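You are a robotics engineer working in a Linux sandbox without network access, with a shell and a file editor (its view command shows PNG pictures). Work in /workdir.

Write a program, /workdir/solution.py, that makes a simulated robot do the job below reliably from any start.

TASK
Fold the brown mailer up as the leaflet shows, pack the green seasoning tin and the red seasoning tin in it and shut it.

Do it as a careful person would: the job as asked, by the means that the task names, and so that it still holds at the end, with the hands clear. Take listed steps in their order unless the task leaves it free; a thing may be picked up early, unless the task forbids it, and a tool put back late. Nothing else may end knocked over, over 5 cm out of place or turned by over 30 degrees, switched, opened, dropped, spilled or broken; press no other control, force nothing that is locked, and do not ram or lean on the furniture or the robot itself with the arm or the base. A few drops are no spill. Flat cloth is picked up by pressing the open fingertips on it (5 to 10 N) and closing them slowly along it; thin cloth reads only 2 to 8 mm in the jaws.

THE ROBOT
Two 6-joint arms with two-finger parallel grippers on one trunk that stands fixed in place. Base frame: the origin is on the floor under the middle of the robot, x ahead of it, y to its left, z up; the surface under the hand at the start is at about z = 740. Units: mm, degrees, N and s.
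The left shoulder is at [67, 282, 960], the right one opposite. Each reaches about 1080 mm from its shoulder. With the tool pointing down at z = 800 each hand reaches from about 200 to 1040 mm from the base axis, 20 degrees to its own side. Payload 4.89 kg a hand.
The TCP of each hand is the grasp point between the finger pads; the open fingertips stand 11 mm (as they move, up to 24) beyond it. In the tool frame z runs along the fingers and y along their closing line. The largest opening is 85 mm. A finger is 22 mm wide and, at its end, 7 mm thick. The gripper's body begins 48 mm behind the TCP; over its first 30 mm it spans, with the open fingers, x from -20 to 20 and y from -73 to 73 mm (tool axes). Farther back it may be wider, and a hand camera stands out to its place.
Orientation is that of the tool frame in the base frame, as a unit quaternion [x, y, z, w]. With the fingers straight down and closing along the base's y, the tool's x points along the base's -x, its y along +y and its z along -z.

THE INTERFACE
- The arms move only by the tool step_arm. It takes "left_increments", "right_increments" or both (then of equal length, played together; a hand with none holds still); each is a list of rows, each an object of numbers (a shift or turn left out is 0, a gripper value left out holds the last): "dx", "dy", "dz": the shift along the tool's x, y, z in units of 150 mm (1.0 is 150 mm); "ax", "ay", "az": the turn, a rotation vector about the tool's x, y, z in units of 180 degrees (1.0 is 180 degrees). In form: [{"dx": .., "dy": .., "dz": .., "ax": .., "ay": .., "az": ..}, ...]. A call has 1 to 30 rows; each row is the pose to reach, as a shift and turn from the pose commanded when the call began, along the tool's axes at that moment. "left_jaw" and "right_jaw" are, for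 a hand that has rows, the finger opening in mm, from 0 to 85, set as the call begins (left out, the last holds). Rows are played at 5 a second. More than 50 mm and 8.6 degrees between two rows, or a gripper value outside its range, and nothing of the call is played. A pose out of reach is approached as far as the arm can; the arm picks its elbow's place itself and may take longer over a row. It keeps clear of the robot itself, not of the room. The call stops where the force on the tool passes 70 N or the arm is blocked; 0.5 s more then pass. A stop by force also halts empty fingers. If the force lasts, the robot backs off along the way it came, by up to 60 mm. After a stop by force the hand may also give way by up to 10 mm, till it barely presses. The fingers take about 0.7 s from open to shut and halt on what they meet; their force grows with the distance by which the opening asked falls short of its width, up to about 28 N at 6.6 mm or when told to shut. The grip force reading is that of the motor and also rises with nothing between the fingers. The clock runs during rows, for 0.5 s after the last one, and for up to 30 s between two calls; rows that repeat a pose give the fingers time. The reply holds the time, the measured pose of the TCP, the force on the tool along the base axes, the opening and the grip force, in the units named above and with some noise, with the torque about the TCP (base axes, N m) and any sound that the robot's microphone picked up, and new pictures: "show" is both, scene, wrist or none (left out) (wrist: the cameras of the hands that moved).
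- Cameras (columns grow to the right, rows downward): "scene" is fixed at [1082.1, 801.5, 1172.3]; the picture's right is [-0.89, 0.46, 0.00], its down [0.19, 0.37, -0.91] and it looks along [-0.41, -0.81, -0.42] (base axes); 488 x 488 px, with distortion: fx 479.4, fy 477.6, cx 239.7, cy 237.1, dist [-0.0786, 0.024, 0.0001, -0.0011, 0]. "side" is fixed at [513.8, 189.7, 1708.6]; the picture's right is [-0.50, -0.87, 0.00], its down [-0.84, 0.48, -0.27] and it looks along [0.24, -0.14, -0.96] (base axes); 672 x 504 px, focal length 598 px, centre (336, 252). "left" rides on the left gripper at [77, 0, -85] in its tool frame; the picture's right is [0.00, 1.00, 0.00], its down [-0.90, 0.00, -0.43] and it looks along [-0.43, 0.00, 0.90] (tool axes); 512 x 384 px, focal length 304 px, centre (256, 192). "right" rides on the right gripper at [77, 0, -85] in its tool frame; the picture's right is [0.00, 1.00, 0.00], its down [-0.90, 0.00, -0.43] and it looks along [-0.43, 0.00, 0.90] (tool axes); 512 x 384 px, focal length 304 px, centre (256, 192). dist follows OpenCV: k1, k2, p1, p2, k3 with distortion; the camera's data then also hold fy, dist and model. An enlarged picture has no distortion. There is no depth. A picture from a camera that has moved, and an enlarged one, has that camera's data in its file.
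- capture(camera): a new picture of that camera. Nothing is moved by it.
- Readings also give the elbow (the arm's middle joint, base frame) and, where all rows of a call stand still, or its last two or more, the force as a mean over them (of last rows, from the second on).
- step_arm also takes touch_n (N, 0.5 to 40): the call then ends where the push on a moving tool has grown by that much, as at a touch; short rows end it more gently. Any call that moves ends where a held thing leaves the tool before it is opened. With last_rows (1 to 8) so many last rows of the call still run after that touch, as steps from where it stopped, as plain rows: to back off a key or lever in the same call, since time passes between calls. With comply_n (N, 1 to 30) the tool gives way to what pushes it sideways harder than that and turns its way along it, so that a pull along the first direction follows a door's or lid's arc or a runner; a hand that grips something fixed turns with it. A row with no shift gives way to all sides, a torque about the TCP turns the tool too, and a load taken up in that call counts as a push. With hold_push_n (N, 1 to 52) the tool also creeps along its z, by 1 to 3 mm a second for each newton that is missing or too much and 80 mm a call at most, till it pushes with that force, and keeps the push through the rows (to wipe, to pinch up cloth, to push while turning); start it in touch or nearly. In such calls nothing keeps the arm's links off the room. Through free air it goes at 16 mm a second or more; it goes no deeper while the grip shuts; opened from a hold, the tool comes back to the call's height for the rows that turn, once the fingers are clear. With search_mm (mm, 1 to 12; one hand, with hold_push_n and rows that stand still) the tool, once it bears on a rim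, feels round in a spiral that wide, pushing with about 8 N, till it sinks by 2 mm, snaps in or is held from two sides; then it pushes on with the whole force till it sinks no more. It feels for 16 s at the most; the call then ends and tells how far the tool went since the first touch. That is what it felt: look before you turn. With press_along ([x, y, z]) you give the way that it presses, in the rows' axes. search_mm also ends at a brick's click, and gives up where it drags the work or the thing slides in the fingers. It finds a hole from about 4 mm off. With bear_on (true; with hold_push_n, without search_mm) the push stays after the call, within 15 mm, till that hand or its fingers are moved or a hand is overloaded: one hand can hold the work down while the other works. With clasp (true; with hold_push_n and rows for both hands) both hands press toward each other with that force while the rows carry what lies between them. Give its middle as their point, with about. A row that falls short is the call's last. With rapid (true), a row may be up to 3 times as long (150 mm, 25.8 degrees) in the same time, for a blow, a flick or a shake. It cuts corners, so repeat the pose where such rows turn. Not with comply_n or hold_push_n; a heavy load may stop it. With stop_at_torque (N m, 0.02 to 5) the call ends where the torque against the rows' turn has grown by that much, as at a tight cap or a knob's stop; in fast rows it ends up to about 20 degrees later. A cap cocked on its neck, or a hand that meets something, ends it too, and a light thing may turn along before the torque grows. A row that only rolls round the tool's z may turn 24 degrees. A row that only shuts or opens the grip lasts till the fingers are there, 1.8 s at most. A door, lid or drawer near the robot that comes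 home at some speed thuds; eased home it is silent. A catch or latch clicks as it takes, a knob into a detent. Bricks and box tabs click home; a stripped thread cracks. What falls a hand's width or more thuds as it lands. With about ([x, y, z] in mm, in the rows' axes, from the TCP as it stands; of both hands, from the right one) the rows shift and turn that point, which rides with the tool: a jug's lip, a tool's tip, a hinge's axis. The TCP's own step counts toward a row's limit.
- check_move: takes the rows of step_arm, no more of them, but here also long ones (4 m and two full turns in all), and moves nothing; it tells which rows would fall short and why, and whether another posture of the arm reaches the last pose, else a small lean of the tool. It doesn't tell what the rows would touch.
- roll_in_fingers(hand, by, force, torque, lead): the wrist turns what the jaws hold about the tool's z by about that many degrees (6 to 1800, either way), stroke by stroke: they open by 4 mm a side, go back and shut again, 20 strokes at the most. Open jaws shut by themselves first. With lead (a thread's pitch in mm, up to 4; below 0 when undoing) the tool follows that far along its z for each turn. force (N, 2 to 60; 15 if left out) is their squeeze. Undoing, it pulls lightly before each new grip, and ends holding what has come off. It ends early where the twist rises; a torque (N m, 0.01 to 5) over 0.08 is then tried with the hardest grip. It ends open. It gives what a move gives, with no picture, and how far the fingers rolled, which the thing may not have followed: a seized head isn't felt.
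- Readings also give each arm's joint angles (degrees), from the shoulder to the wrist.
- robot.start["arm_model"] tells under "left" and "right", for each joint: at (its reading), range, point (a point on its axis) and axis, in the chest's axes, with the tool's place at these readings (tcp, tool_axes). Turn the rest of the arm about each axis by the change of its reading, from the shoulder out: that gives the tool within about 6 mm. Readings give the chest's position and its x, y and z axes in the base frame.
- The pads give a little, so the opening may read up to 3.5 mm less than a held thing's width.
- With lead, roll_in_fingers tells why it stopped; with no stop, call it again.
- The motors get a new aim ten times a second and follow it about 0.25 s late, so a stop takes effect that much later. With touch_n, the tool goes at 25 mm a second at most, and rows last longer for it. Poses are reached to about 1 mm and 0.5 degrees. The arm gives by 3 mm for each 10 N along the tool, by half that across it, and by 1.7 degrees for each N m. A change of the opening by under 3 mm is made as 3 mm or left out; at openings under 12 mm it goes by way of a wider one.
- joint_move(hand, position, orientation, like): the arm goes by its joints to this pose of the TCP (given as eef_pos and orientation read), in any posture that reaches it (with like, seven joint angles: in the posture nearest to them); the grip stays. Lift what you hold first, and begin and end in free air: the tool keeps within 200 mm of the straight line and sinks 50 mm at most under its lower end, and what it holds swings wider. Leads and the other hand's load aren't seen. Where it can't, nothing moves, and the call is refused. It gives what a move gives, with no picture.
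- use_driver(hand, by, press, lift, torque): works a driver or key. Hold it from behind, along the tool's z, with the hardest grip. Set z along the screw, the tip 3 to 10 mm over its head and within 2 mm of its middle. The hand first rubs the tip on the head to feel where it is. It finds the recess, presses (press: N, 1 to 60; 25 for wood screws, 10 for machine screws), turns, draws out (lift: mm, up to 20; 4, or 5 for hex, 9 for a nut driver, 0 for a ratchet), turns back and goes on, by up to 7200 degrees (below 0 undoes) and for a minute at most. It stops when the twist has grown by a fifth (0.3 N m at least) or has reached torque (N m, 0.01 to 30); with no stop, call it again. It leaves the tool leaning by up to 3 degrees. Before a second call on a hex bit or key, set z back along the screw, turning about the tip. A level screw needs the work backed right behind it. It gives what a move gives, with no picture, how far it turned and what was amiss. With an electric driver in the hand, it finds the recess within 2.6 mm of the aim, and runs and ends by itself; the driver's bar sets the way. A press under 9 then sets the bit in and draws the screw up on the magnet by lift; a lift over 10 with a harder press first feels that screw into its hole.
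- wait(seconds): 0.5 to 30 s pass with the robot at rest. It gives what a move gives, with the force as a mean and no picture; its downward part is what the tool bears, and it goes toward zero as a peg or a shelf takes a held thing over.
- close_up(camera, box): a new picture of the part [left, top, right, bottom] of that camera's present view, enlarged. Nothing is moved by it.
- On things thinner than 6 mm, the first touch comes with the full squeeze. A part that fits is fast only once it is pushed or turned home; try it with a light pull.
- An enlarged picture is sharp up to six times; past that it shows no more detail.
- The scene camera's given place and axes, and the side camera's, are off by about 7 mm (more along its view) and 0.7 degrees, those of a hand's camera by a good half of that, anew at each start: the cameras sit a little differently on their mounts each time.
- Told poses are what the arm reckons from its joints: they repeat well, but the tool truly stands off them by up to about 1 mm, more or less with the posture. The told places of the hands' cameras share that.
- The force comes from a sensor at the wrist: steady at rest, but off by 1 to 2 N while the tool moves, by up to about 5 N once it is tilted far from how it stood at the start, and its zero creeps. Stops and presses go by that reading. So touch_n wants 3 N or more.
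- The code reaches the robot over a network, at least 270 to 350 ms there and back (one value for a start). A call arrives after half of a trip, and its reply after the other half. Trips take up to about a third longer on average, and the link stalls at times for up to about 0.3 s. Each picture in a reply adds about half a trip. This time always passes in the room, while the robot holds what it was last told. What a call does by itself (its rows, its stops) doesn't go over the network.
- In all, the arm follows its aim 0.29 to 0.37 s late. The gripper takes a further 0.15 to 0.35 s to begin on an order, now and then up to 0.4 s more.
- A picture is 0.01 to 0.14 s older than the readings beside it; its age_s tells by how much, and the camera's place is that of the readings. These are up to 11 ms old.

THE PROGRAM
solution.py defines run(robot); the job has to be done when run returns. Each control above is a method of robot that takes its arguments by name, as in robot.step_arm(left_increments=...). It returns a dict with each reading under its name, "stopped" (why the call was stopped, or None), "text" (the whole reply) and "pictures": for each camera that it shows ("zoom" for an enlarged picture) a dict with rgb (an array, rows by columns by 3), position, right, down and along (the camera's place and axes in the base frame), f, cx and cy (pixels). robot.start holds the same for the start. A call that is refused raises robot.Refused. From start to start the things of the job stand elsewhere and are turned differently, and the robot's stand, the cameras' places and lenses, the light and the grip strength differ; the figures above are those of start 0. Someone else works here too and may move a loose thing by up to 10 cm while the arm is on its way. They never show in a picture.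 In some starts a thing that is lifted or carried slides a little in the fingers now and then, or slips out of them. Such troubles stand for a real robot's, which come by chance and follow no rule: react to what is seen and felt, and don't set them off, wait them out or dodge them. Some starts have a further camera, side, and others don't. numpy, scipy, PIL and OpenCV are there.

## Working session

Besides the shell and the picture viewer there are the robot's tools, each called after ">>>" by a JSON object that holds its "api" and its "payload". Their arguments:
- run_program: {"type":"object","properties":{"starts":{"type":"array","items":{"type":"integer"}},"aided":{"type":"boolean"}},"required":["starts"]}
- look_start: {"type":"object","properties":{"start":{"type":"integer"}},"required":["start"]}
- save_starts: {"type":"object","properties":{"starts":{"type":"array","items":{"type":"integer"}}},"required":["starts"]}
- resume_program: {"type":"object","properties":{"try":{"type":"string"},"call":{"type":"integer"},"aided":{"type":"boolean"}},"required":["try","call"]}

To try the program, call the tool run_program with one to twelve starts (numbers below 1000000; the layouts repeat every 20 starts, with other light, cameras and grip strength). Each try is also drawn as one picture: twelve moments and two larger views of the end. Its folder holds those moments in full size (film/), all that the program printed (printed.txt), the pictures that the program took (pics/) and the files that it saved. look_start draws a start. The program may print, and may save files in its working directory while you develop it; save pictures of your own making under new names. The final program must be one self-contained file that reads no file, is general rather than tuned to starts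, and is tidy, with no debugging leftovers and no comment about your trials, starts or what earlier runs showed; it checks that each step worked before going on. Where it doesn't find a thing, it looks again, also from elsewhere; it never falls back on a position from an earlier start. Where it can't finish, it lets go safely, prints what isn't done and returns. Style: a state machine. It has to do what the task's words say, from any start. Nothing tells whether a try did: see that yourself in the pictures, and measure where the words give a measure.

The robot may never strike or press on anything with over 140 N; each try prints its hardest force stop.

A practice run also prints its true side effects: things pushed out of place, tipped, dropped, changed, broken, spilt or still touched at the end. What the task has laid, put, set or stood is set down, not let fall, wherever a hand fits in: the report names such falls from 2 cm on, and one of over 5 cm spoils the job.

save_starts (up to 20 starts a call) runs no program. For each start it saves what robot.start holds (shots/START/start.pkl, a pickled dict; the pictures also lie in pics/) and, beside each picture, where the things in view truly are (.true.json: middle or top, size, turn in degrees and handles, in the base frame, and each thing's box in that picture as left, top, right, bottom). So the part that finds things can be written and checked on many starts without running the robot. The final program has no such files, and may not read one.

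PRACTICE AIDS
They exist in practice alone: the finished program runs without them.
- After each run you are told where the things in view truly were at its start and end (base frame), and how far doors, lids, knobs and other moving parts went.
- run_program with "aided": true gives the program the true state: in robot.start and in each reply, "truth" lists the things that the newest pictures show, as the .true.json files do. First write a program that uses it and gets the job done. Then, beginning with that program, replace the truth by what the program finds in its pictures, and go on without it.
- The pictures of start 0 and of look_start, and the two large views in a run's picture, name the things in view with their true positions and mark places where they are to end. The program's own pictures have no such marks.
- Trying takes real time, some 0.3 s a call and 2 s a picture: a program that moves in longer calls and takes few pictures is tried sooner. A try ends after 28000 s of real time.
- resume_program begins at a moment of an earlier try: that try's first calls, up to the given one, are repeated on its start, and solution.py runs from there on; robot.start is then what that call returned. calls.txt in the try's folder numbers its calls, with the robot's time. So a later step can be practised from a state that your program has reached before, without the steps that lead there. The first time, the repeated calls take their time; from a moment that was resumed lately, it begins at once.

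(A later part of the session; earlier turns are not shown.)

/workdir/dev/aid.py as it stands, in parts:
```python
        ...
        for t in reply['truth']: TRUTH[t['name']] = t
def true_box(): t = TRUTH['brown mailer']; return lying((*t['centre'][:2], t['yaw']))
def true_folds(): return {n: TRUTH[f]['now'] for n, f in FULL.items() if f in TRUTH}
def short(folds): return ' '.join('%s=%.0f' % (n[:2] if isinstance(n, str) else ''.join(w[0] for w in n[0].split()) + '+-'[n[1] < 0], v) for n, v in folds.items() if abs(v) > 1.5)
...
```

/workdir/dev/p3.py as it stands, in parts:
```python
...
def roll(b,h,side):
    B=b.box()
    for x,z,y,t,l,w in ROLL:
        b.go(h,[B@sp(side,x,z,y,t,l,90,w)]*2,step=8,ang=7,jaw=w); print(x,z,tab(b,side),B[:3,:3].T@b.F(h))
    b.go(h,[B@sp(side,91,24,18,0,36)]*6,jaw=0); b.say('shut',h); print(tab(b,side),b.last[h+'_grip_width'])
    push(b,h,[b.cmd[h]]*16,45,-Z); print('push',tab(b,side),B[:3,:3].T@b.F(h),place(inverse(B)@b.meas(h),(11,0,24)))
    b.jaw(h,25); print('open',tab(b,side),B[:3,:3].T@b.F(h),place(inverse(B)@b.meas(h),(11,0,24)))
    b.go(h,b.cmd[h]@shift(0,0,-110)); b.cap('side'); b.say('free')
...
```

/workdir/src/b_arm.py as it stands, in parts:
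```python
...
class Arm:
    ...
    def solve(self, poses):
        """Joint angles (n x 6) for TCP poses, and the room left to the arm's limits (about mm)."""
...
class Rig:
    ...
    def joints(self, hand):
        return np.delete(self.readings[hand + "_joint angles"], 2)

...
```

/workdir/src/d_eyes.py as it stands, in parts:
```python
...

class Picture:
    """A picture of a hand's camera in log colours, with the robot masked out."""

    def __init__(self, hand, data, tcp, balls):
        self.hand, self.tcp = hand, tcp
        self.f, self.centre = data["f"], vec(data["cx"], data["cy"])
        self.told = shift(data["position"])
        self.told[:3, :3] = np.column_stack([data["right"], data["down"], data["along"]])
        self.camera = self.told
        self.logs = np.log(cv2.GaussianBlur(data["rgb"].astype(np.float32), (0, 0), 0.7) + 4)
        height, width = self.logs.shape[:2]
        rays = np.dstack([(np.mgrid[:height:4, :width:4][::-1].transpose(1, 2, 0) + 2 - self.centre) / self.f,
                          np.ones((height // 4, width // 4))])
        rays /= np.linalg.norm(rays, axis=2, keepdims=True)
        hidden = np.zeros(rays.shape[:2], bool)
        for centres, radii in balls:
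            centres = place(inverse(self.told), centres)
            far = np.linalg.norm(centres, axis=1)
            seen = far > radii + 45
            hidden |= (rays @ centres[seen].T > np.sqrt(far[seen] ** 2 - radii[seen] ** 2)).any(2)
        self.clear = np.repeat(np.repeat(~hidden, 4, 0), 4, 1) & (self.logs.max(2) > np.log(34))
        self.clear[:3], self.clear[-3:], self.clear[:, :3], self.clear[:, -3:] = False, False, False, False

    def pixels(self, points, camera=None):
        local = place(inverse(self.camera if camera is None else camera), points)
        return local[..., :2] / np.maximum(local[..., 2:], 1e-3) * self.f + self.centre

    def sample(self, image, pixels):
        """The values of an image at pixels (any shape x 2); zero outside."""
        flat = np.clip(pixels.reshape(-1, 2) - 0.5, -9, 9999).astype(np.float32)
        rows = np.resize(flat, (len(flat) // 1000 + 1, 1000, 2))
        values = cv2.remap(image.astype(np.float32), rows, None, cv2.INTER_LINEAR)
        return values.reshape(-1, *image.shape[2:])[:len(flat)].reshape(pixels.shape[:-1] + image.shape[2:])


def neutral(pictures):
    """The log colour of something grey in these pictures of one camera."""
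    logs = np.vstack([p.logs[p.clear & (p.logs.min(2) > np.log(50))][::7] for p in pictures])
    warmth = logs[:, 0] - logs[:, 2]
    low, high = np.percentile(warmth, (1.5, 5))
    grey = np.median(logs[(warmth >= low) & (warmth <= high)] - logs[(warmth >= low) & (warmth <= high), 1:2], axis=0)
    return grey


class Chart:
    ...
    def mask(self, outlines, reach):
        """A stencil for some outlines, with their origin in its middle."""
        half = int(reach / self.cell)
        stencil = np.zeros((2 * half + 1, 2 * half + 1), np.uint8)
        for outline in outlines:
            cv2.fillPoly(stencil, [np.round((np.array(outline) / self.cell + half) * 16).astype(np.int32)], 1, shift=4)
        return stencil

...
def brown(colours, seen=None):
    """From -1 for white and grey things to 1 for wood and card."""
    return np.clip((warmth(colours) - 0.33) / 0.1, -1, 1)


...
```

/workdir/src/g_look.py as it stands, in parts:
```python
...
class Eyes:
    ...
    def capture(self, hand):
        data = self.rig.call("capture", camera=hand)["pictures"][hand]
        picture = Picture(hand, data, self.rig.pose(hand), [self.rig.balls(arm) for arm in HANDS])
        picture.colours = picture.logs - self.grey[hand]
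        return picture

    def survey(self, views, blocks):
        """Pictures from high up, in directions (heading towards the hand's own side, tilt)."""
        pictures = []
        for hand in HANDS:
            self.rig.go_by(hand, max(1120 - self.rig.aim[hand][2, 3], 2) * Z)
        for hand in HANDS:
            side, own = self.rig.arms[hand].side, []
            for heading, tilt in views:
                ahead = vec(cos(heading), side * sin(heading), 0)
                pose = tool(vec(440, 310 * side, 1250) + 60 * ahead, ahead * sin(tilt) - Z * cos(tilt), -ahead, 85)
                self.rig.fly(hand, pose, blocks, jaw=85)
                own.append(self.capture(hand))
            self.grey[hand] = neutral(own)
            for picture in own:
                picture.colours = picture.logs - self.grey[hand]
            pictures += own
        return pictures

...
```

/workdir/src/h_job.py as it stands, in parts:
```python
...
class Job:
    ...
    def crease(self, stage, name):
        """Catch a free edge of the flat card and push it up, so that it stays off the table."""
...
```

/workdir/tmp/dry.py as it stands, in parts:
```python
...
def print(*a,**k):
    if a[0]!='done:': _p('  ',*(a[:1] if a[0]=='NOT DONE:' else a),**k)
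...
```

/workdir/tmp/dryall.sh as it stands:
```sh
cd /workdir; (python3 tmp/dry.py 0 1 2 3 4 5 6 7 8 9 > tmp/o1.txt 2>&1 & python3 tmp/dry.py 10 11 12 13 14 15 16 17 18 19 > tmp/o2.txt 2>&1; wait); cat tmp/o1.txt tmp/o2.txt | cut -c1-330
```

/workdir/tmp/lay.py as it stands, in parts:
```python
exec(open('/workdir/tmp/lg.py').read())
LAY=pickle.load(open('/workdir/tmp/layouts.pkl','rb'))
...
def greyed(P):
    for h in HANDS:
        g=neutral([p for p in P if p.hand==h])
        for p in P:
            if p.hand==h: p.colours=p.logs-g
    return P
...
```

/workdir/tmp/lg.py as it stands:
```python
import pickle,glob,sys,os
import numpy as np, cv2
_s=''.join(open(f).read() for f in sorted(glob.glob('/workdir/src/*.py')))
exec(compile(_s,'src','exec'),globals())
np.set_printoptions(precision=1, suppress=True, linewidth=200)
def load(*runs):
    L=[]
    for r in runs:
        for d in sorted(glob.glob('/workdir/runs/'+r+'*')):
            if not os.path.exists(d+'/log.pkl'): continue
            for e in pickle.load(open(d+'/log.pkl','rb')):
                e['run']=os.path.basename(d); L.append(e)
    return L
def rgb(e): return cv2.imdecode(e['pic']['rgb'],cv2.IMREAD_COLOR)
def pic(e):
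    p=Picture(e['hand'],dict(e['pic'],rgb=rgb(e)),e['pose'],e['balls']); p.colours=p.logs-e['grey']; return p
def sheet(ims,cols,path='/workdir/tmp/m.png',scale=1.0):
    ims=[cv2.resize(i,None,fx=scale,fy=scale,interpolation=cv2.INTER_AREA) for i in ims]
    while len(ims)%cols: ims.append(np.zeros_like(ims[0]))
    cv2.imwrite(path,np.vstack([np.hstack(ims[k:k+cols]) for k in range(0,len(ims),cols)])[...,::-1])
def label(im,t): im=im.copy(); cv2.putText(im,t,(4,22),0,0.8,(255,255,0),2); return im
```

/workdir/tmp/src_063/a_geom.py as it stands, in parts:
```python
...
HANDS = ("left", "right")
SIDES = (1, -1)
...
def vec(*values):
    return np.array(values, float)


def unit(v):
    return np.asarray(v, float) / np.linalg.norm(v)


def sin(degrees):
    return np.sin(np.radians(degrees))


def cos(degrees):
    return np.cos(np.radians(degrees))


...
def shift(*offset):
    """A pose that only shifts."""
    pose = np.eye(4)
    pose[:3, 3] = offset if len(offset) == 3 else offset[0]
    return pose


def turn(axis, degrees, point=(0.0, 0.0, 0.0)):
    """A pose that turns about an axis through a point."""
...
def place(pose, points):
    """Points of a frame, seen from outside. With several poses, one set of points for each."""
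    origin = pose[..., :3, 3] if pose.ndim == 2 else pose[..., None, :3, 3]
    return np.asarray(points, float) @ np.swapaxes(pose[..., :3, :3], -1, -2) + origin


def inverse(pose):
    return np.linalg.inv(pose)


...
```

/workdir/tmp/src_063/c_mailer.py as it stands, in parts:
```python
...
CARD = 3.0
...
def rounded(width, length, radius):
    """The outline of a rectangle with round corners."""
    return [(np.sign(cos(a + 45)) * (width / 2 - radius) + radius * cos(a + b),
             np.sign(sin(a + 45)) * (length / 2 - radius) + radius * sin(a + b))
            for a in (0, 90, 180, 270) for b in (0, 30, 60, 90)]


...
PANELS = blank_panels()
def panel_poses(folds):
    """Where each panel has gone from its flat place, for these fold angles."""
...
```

```bash
cd /workdir && sleep 5 && cat > src/d_fit.py <<'E'


# ---------------------------------------------------------------- fitting a thing's edges to pictures

class Sight:
    """The sharp lines of an image, sorted by their direction. Soft ones, like the wood's grain, are left out."""

    TURNS = 12

    def __init__(self, picture, image, grain):
        self.picture = picture
        image = image.reshape(image.shape[:2] + (-1,)).astype(np.float32)
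        fine = image - cv2.GaussianBlur(image, (0, 0), 3).reshape(image.shape)
        down, right = np.gradient(fine, axis=(0, 1))
        ys, xs = np.mgrid[-7:8, -7:8]
        self.lines = np.zeros((self.TURNS,) + image.shape[:2], np.float32)
        for index, angle in enumerate(np.arange(self.TURNS) * 180 / self.TURNS):
            across, along = xs * cos(angle) + ys * sin(angle), ys * cos(angle) - xs * sin(angle)
            streak = np.exp(-along ** 2 / 20 - across ** 2).astype(np.float32)
            slope = (right * cos(angle) + down * sin(angle)).astype(np.float32)
            steady = cv2.filter2D(slope, -1, streak / streak.sum()).reshape(image.shape)
            energy = (steady ** 2).sum(2) + 0.3 * cv2.filter2D((slope ** 2).sum(2), -1, streak / streak.sum())
            energy = cv2.GaussianBlur(energy, (0, 0), 1.0)
            level = np.log(energy + max(grain ** 2, 1.5 * np.median(energy[picture.open])))
            self.lines[index] = np.tanh(np.maximum(level - cv2.GaussianBlur(level, (0, 0), 4), 0) / 0.7) * picture.open

    def turns(self, normals):
        return np.round(np.arctan2(normals[:, 1], normals[:, 0]) / np.pi * self.TURNS).astype(int) % self.TURNS

    def read(self, turns, pixels):
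        """The strength of the lines at pixels (n x any x 2) that run in the n directions."""
        places = [np.broadcast_to(turns[:, None], pixels.shape[:2]), pixels[..., 1] - 0.5, pixels[..., 0] - 0.5]
        return ndimage.map_coordinates(self.lines, places, order=1)


def along_outline(corners, spacing):
    """Points on an outline, and the directions out of it there."""
    corners = np.c_[corners, np.zeros(len(corners))]
    winding = np.sign(np.cross(corners, np.roll(corners, -1, 0))[:, 2].sum())
    points, outs = [], []
    for a, b in zip(corners, np.roll(corners, -1, 0)):
        count = round(np.linalg.norm(b - a) / spacing)
        points += [a + (b - a) * (k + 0.5) / count for k in range(count)]
        outs += [np.cross(unit(b - a), Z) * winding for _ in range(count)]
    return np.array(points).reshape(-1, 3), np.array(outs).reshape(-1, 3)


class MailerFigure:
    """The mailer's cut edges, creases and slots. Its parts are the panels, and its joints are their creases."""

    NAMES = list(PANELS)

    def __init__(self):
        self.labels = np.full((1200, 1200), -1, np.int32)
        for index, name in enumerate(self.NAMES):
            cv2.fillPoly(self.labels, [np.round((np.array(PANELS[name][3]) + 300) * 2).astype(np.int32)], index)
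        self.parents = np.array([self.NAMES.index(PANELS[name][0] or name) for name in self.NAMES])
        rows = []
        for index, name in enumerate(self.NAMES):
            points, outs = along_outline(PANELS[name][3], 6)
            for point, out, beyond in zip(points, outs, self.label(points + outs)):
                if beyond < 0 or self.parents[beyond] != index:
                    rows.append((index, point + CARD / 2 * Z, out, index and beyond == self.parents[index]))
        rows += [(0, vec(86 * a, y * b, 1.2 * CARD), X, False) for a in SIDES for b in SIDES for y in (20, 25, 31, 36)]
        self.part, self.points, self.outs, self.crease = (np.array(column) for column in zip(*rows))
        self.crease = self.crease.astype(bool)

    def label(self, points):
        cells = np.clip((points[..., :2] + 300) * 2 + 0.5, 0, 1199).astype(int)
        return self.labels[cells[..., 1], cells[..., 0]]

    def parts(self, joints):
        return np.array(list(panel_poses(dict(zip(self.NAMES[1:], joints))).values()))

    def edges(self, parts, eye):
        """What an eye sees: the part of each point, its flat place, the edge's direction and its weight."""
        own, parent = parts[self.part], parts[self.parents[self.part]]
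        points = (own[:, :3, :3] @ self.points[..., None])[..., 0] + own[:, :3, 3]
        view = ((eye - points)[:, None] @ own[:, :3, :3])[:, 0]
        beside = (parent[:, None, :3, 2] @ own[:, :3, :3])[:, 0]
        hollow = (view[:, 2] > 0) & ((view * beside).sum(1) > 0)
        corner = (Z + beside) / np.maximum(1 + beside[:, 2:], 0.8) * np.where(hollow, 1.0, -0.85)[:, None]
        face = np.outer(np.sign(view[:, 2]) * ((view * self.outs).sum(1) < 0), Z)
        flat = self.points + CARD / 2 * np.where(self.crease[:, None], corner, face)
        weights = np.where(self.crease, (beside[:, 2] < 0.8) * np.where(hollow, 0.4, 0.8), 1.0)
        backs = inverse(parts)
        ends, starts = place(backs, points), place(backs, eye[None])
        part = (CARD / 2 - starts[..., 2]) / (ends[..., 2] - starts[..., 2] + 1e-9)
        indices = np.arange(len(parts))[:, None]
        hit = (self.label(starts + (ends - starts) * np.clip(part, 0, 1)[..., None]) == indices) & (part > 0)
        hit &= (part < 1 - 1.5 / np.linalg.norm(view, axis=1)) & (indices != self.part)
        seen = (weights > 0) & ~hit.any(0)
        return self.part[seen], flat[seen], np.cross(Z, self.outs)[seen], weights[seen]


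class Slab:
    """The outline of a flat rigid thing, as it stands out from what is around it, and maybe a label on its top."""

    def __init__(self, size, radius, label=None):
        self.height = size[2]
        self.points, self.outs = along_outline(rounded(*size[:2], radius), 4)
        self.label = along_outline(rounded(*label, 0.1), 4) if label else (np.zeros((0, 3)), np.zeros((0, 3)))

    def parts(self, joints):
        return np.eye(4)[None]

    def edges(self, parts, eye):
        far = ((eye - self.points) * self.outs).sum(1) < 0
        points = np.vstack([self.points + np.outer(far * self.height, Z), self.label[0] + self.height * Z])
        outs = np.vstack([self.outs, self.label[1]])
        return np.zeros(len(points), int), points, np.cross(Z, outs), np.ones(len(points))


def nudge(values):
    """The pose of a small shift and turn."""
    pose = shift(values[:3])
    pose[:3, :3] = Rotation.from_rotvec(np.radians(values[3:6])).as_matrix()
    return pose


class Fit:
    """Lays a figure over the lines of some sights.

    Its values are six changes of the pose, six of each hand's camera, and the figure's joints. Each is expected
    within its spread of where it began.
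    """

    MISS = 0.25

    def __init__(self, sights, figure, pose, joints, spreads):
        self.sights, self.figure, self.base = sights, figure, pose
        self.expected, self.spreads = np.r_[np.zeros(18), joints], np.asarray(spreads, float)

    def pose(self, values):
        return self.base @ nudge(values)

    def viewer(self, sight, values):
        """The camera, seen from the thing."""
        first = 6 + 6 * HANDS.index(sight.picture.hand)
        return inverse(self.pose(values)) @ sight.picture.camera @ nudge(values[first:first + 6])

    def outline(self, sight, values, parts):
        """The visible edge points, with their pixels, the edges' normals in the picture and their weights."""
        camera = self.viewer(sight, values)
        part, flat, tangents, weights = self.figure.edges(parts, camera[:3, 3])
        both = sight.picture.pixels(place(parts[part], np.stack([flat, flat + tangents], 1)), camera)
        run = both[:, 1] - both[:, 0]
        length = np.linalg.norm(run, axis=1) + 1e-9
        weights = weights * np.minimum(length / np.median(length), 1) if len(part) else weights
        return part, flat, both[:, 0], run[:, ::-1] * (1, -1) / length[:, None], weights

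    def evidence(self, values):
        """For each part of the figure: how much of its edges is in sight, and how much of that is found."""
        parts = self.figure.parts(values[18:])
        shown, found = np.zeros((2, len(parts)))
        for sight in self.sights:
            part, _, pixels, normals, weights = self.outline(sight, values, parts)
            weights = weights * (sight.picture.sample(sight.picture.open, pixels) > 0.99)
            shown += np.bincount(part, weights, len(parts))
            found += np.bincount(part, weights * sight.read(sight.turns(normals), pixels[:, None])[:, 0], len(parts))
        return shown, found

    def merit(self, values):
        shown, found = self.evidence(values)
        doubt = ((values - self.expected)[6:] / np.maximum(self.spreads[6:], 1e-6)) ** 2
        return found.sum() - self.MISS * shown.sum() - 0.3 * doubt.sum()

    def settle(self, values, widths, rigid=False):
        """Pull the edges onto the lines within ever smaller widths (pixels)."""
        free = np.flatnonzero(self.spreads[:18] if rigid else self.spreads)
        values, offsets = values.copy(), np.arange(-9.0, 10.0)
        for width in widths:
            parts = self.figure.parts(values[18:])
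            trials = values + 0.05 * np.eye(len(values))[free]
            shapes = [self.figure.parts(trial[18:]) if index >= 18 else parts for index, trial in zip(free, trials)]
            stiffness = np.diag(self.spreads[free] ** -2.0)
            pull = stiffness @ (self.expected - values)[free]
            for sight in self.sights:
                part, flat, pixels, normals, weights = self.outline(sight, values, parts)
                window = np.exp(-0.5 * (offsets / width) ** 2)
                near = sight.read(sight.turns(normals), pixels[:, None] + offsets[:, None] * normals[:, None]) ** 2 * window
                weights = weights * near.sum(1) / (near.sum(1) + 0.6) / (3 + width ** 2)
                moved = [sight.picture.pixels(place(shape[part], flat[:, None])[:, 0], self.viewer(sight, trial))
                         for shape, trial in zip(shapes, trials)]
                slopes = ((np.array(moved) - pixels) * normals).sum(2) / 0.05
                stiffness += slopes * weights @ slopes.T
                pull += slopes @ (weights * (near @ offsets) / (near.sum(1) + 1e-6)) * (1 + 1.5 / width ** 2)
            values[free] += np.linalg.solve(stiffness, pull)
        return values

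    def sweep(self, values, index, angles):
        """The best of some angles for one joint."""
        trials = np.tile(values, (len(angles), 1))
        trials[:, index] = angles
        return max([values, *trials], key=self.merit)

    def elsewhere(self, values, reach, swing, count):
        """The likeliest places of the thing after it has been pushed over the table."""
        sight, parts = self.sights[0], self.figure.parts(values[18:])
        part, flat, pixels, normals, weights = self.outline(sight, values, parts)
        pick = slice(None, None, len(part) // 170 + 1)
        points, weights, camera = place(parts[part], flat[:, None])[pick, 0], weights[pick], self.viewer(sight, values)
        cell = 7 * np.linalg.norm(camera[:3, 3]) / sight.picture.f
        wide = (ndimage.maximum_filter(sight.lines, (1, 7, 7)) - 1.6 * self.MISS) * sight.picture.open
        steps, yaws = np.arange(-(reach // cell), reach // cell + 1) * cell, np.arange(-swing, swing + 1, 3)
        shifts = np.stack(np.meshgrid(steps, steps, [0], indexing="ij"), -1).reshape(-1, 1, 3)
        scores = []
        for yaw in yaws:
            turned = place(turn(Z, yaw), points)
            tangents = place(turn(Z, yaw), (parts[part, :3, :3] @ self.figure.edges(parts, camera[:3, 3])[2][..., None])[pick, :, 0])
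            run = sight.picture.pixels(turned + tangents, camera) - sight.picture.pixels(turned, camera)
            at = np.clip(sight.picture.pixels(turned + shifts, camera), 0, np.array(wide.shape[:0:-1]) - 1).astype(int)
            scores.append(wide[sight.turns(run[:, ::-1] * (1, -1)), at[..., 1], at[..., 0]] @ weights)
        scores = np.reshape(scores, (len(yaws), len(steps), len(steps)))
        peaks = np.argwhere(scores == ndimage.maximum_filter(scores, 3))
        peaks = peaks[np.argsort(-scores[tuple(peaks.T)])[:count]]
        return [values + np.r_[steps[a], steps[b], 0, 0, 0, yaws[yaw], np.zeros(len(values) - 6)] for yaw, a, b in peaks]
E
python3 - <<'E'
s=open('/workdir/src/d_eyes.py').read()
a=s.index("        self.logs = np.log("); b=s.index("    def pixels(")
s=s[:a]+'''        self.rgb = data["rgb"].astype(np.float32)
        self.colours = np.log(cv2.GaussianBlur(self.rgb, (0, 0), 0.7) + 4)
        height, width = self.rgb.shape[:2]
        rays = np.dstack([(np.mgrid[:height:4, :width:4][::-1].transpose(1, 2, 0) + 2 - self.centre) / self.f,
                          np.ones((height // 4, width // 4))])
        rays /= np.linalg.norm(rays, axis=2, keepdims=True)
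        off = np.full(rays.shape[:2], np.inf)
        for centres, radii in balls:
            centres = place(inverse(self.told), centres)
            seen = np.linalg.norm(centres, axis=1) > radii + 45
            ahead = np.maximum(rays @ centres[seen].T, 0)
            off = np.minimum(off, (np.sqrt((centres[seen] ** 2).sum(1) - ahead ** 2) - radii[seen]).min(2))
        self.off_robot = np.repeat(np.repeat(off, 4, 0), 4, 1)
        self.clear = framed((self.off_robot > 0) & (self.colours.max(2) > np.log(34)))
        self.open = self.clear

    def balance(self, grey):
        """Take the camera's colour cast out, and find where neither the robot nor its rim is seen."""
        self.colours = self.colours - grey
        dull = (brown(self.colours) < 0) | (self.colours.max(2) < np.log(30))
        robot = ndimage.binary_opening((self.off_robot < 22) & dull, iterations=2) | (self.off_robot < -8)
        self.open = framed(~ndimage.binary_dilation(robot, iterations=5))

'''+s[b:]
s=s.replace('''class Picture:
''','''def framed(mask):
    return np.pad(mask[3:-3, 3:-3], 3)


class Picture:
''').replace("logs = np.vstack([p.logs[p.clear & (p.logs.min(2) > np.log(50))][::7] for p in pictures])","logs = np.vstack([p.colours[p.clear & (p.colours.min(2) > np.log(50))][::7] for p in pictures])")
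open('/workdir/src/d_eyes.py','w').write(s)
s=open('/workdir/src/g_look.py').read()
s=s.replace("""        picture.colours = picture.logs - self.grey[hand]
        return picture""","""        picture.balance(self.grey[hand])
        return picture""").replace("""            self.grey[hand] = neutral(own)
            for picture in own:
                picture.colours = picture.logs - self.grey[hand]""","""            cast = neutral(own)
            self.grey[hand] = self.grey[hand] + cast
            for picture in own:
                picture.balance(cast)""")
open('/workdir/src/g_look.py','w').write(s)
s=open('/workdir/tmp/lg.py').read()
s=s.replace("p.colours=p.logs-e['grey']","p.balance(e['grey'])"); open('/workdir/tmp/lg.py','w').write(s)
s=open('/workdir/tmp/lay.py').read()
s=s.replace("p.colours=p.logs-g","p.balance(g)"); open('/workdir/tmp/lay.py','w').write(s)
E
python3 - <<'E'
exec(open('/workdir/tmp/lg.py').read())
import time
L=load('058','063'); M={e['call']:e for e in L if e['what']=='mailer'}; F=MailerFigure(); print(len(F.part)); ims=[]
for c in (72,106,175,266,305,364):
    e=M[c]; p=pic(e); t=time.time(); S=Sight(p,np.log(cv2.GaussianBlur(p.rgb,(0,0),0.7)+20),0.004); 
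    fit=Fit([S],F,e['true_box'],[e['true_folds'].get(n,0) for n in F.NAMES[1:]],np.r_[9,9,0,0,0,3,[4,4,4,.5,.5,.5]*2,[2]*16])
    v=fit.settle(fit.expected,(4,4,3,3,2,2,1.5,1.5)); sh,fo=fit.evidence(v); print(c,'%.1fs'%(time.time()-t),v[:18],'%.0f %.2f'%(sh.sum(),fo.sum()/sh.sum()))
    im=cv2.resize(np.repeat((S.lines.max(0)*255).astype(np.uint8)[...,None],3,2)[:300]+np.uint8(~p.open[:300,:,None])*np.uint8([0,0,90]),None,fx=1.8,fy=1.8,interpolation=cv2.INTER_CUBIC)
    for q in fit.outline(S,v,F.parts(v[18:]))[2]: cv2.circle(im,tuple(int(x) for x in q*1.8),1,(255,0,0),-1)
    ims.append(im)
sheet(ims,2)
E
```

```text
662
72 1.4s [-3.8  0.4  0.   0.   0.  -0.4 -0.7 -0.5  1.2  0.1  0.1  0.1 -0.  -0.  -0.  -0.  -0.  -0. ] 265 0.84
106 2.2s [ 3.6 -1.5  0.   0.   0.  -0.1  0.   0.   0.   0.   0.   0.   0.4 -3.1  5.2  0.2  0.1  0. ] 245 0.84
175 1.7s [-1.9  0.5  0.   0.   0.   0.4 -0.4 -0.3  0.6  0.1  0.   0.   0.   0.   0.   0.   0.   0. ] 292 0.79
266 1.4s [ 4.  -2.6  0.   0.   0.   0.3 -0.  -0.  -0.  -0.  -0.  -0.   0.6 -3.5  6.   0.3 -0.  -0. ] 225 0.79
305 1.1s [ 0.6  2.1  0.   0.   0.   0.  -0.   2.2 -3.7 -0.4 -0.4 -0.3 -0.  -0.  -0.  -0.  -0.  -0. ] 269 0.77
364 1.4s [-1.4 -0.9  0.   0.   0.  -0.4 -0.3  0.5 -0.6  0.2 -0.2 -0.1  0.   0.   0.   0.   0.   0. ] 285 0.76
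```

View /workdir/tmp/m.png

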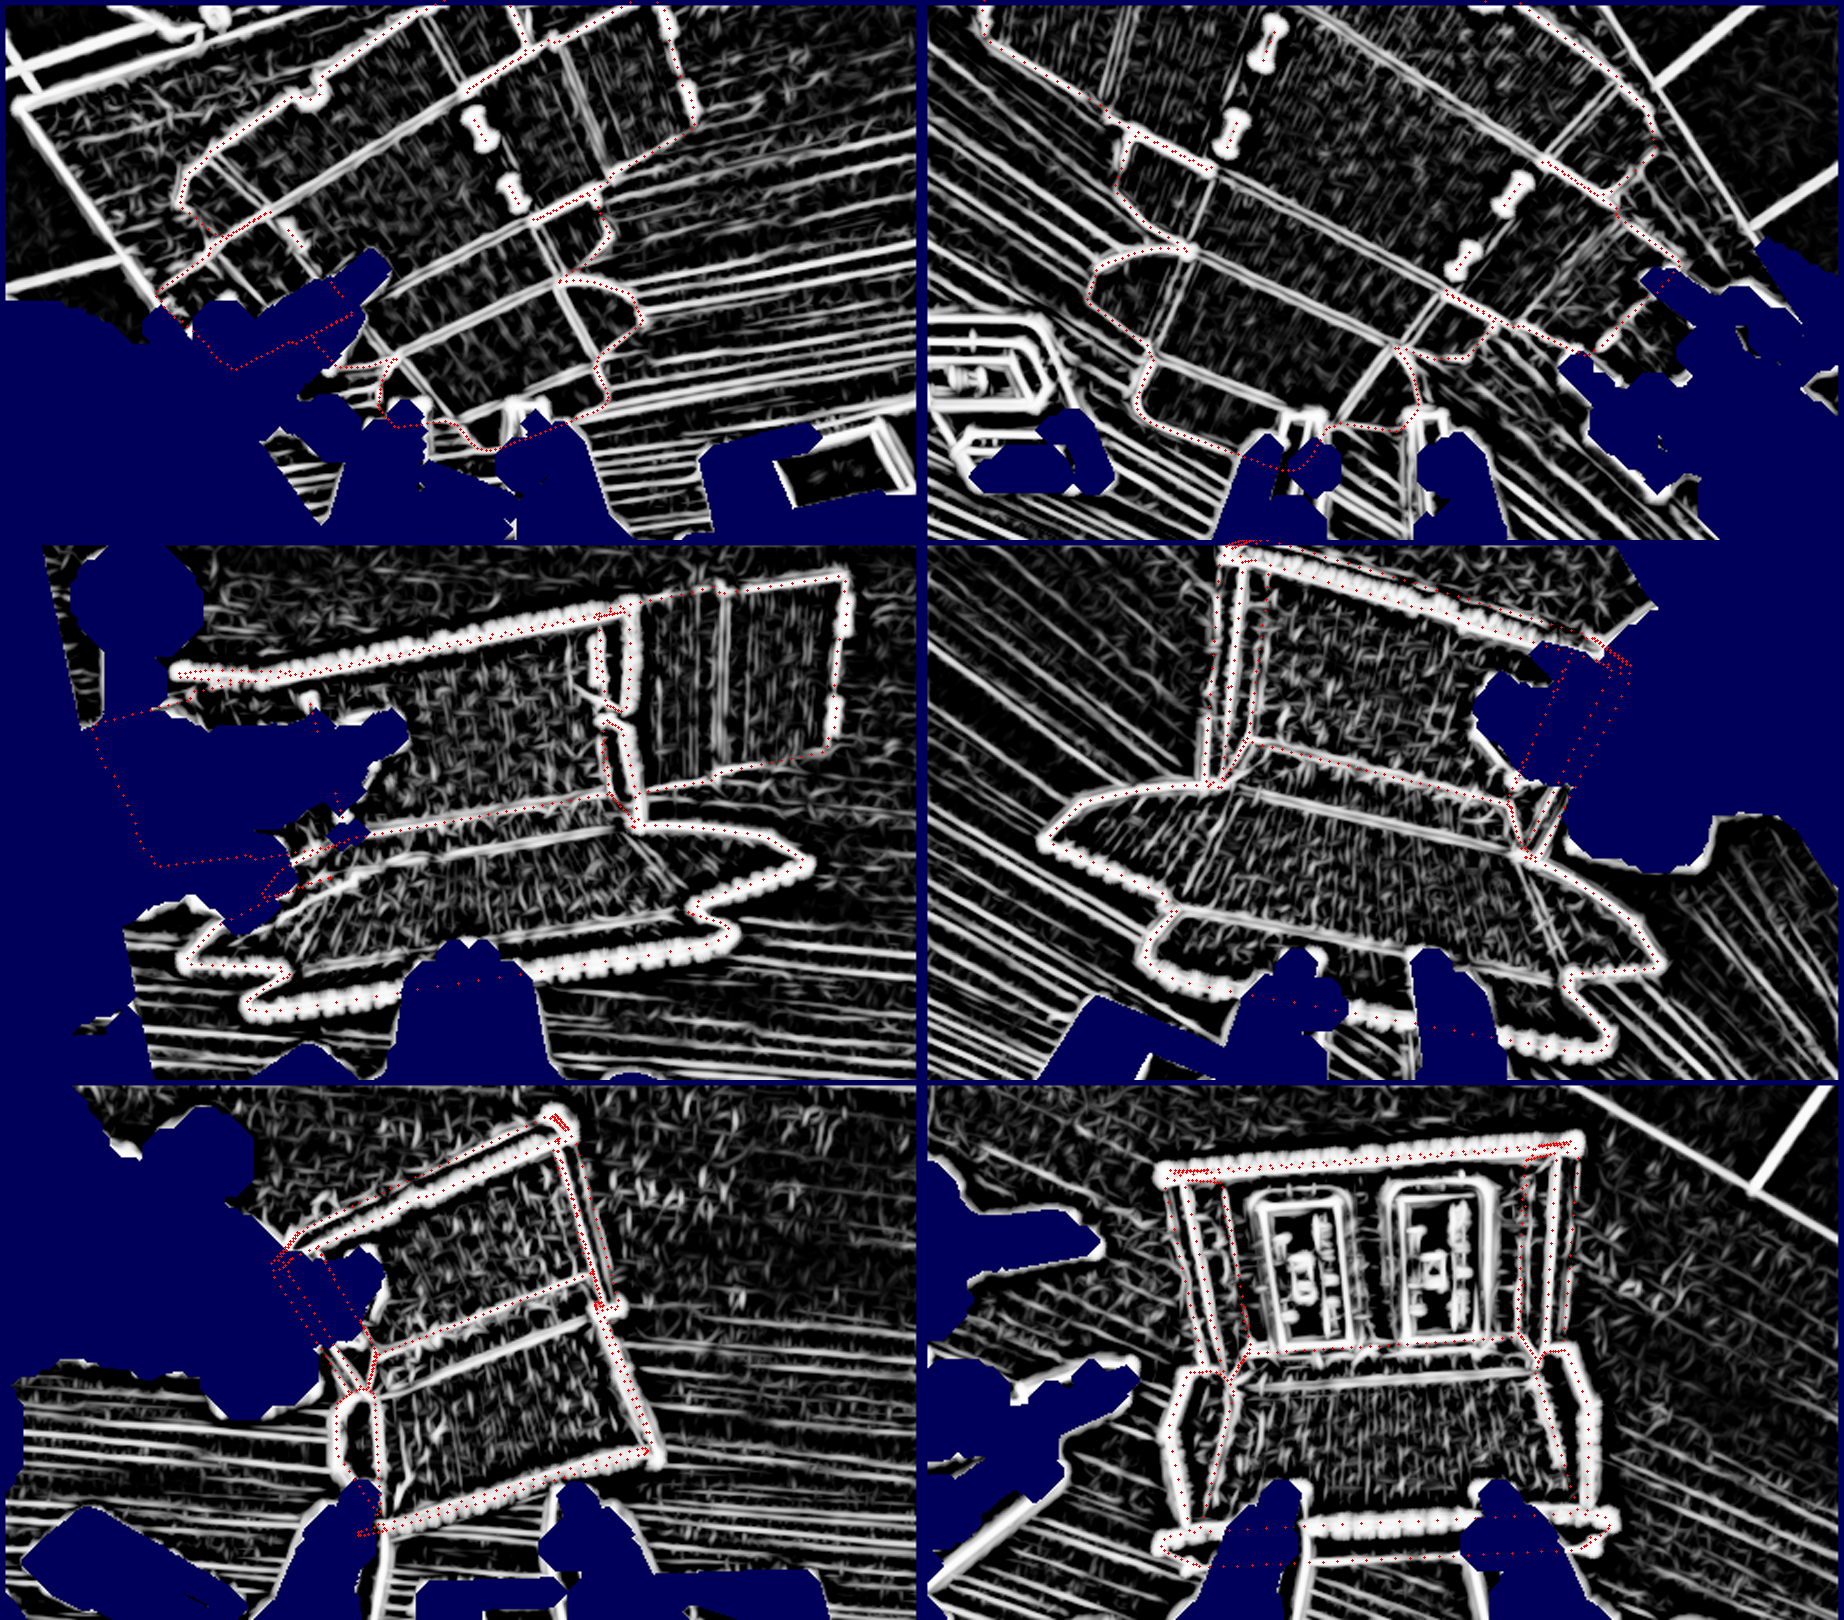

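```bash
cd /workdir
cat tmp/dry.txt | cut -c1-260
```

```text
0 40s calls 398 pics 65 rows 3748 []
1 36s calls 404 pics 65 rows 3915 []
   trouble (fold the second back ear in): a pose is out of the left arm's reach
2 32s calls 206 pics 34 rows 2135 []
   trouble (put the board back): there is no free way for the board
3 42s calls 396 pics 63 rows 3935 []
4 44s calls 404 pics 65 rows 3912 []
5 51s calls 397 pics 65 rows 3808 []
6 33s calls 444 pics 71 rows 4362 []
7 54s calls 406 pics 65 rows 3878 []
   right spare -28 from [ 340.  -540.  1131.1] [-49.3 -30.5 113.6  83.1  90.  -49.3] to [736.6 -57.1 825.2] [   6.6   52.3   65.1   97.8   52.1 -120.2] given [114.1  45.4] other [702.1 236.6 785.6] ['<lambda>', 'fold_ear', 'transfer']
   trouble (fold the second back ear in): the right hand finds no clear way
8 38s calls 198 pics 34 rows 1958 []
   right spare -31 from [ 340.  -540.  1131.1] [-49.3 -30.5 113.7  83.1  90.  -49.3] to [420.6 316.9 809.9] [ 68.5  76.3  25.7  73.3 145.2 -56.3] given [150.1  54.8] other [540.4 153.4 805.7] ['see_mailer', 'look', 'transfer']
   trouble (crease the front wall): the right hand finds no clear way
9 26s calls 65 pics 18 rows 679 []
10 54s calls 397 pics 65 rows 3966 []
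11 39s calls 407 pics 67 rows 3886 []
12 47s calls 388 pics 63 rows 3773 []
   right spare -9 from [ 340.  -540.  1131.1] [-49.3 -30.5 113.6  83.1  90.  -49.3] to [ 830.4 -451.4  903. ] [-14.   48.6  53.5  91.3  84.8  25.5] given [150.   40.3] other [ 340.   540.  1131.1] ['see_tin', 'look', 'transfer']
13 40s calls 374 pics 59 rows 3553 []
14 30s calls 406 pics 65 rows 3847 []
15 61s calls 423 pics 69 rows 4125 []
16 45s calls 416 pics 67 rows 3986 []
17 51s calls 398 pics 65 rows 3837 []
   right spare -8 from [515.   38.7 863.5] [ 47.6  40.2  83.8 108.  131.6 113.4] to [ 617.5   96.3 1131.4] [ 36.1  37.2  43.1  83.  100.7  75.8] given [30.8 59.1] other [665.3  63.5 766.1] ['see_mailer', 'look', 'transfer']
18 37s calls 394 pics 65 rows 3709 []
19 39s calls 394 pics 65 rows 3751 []
```

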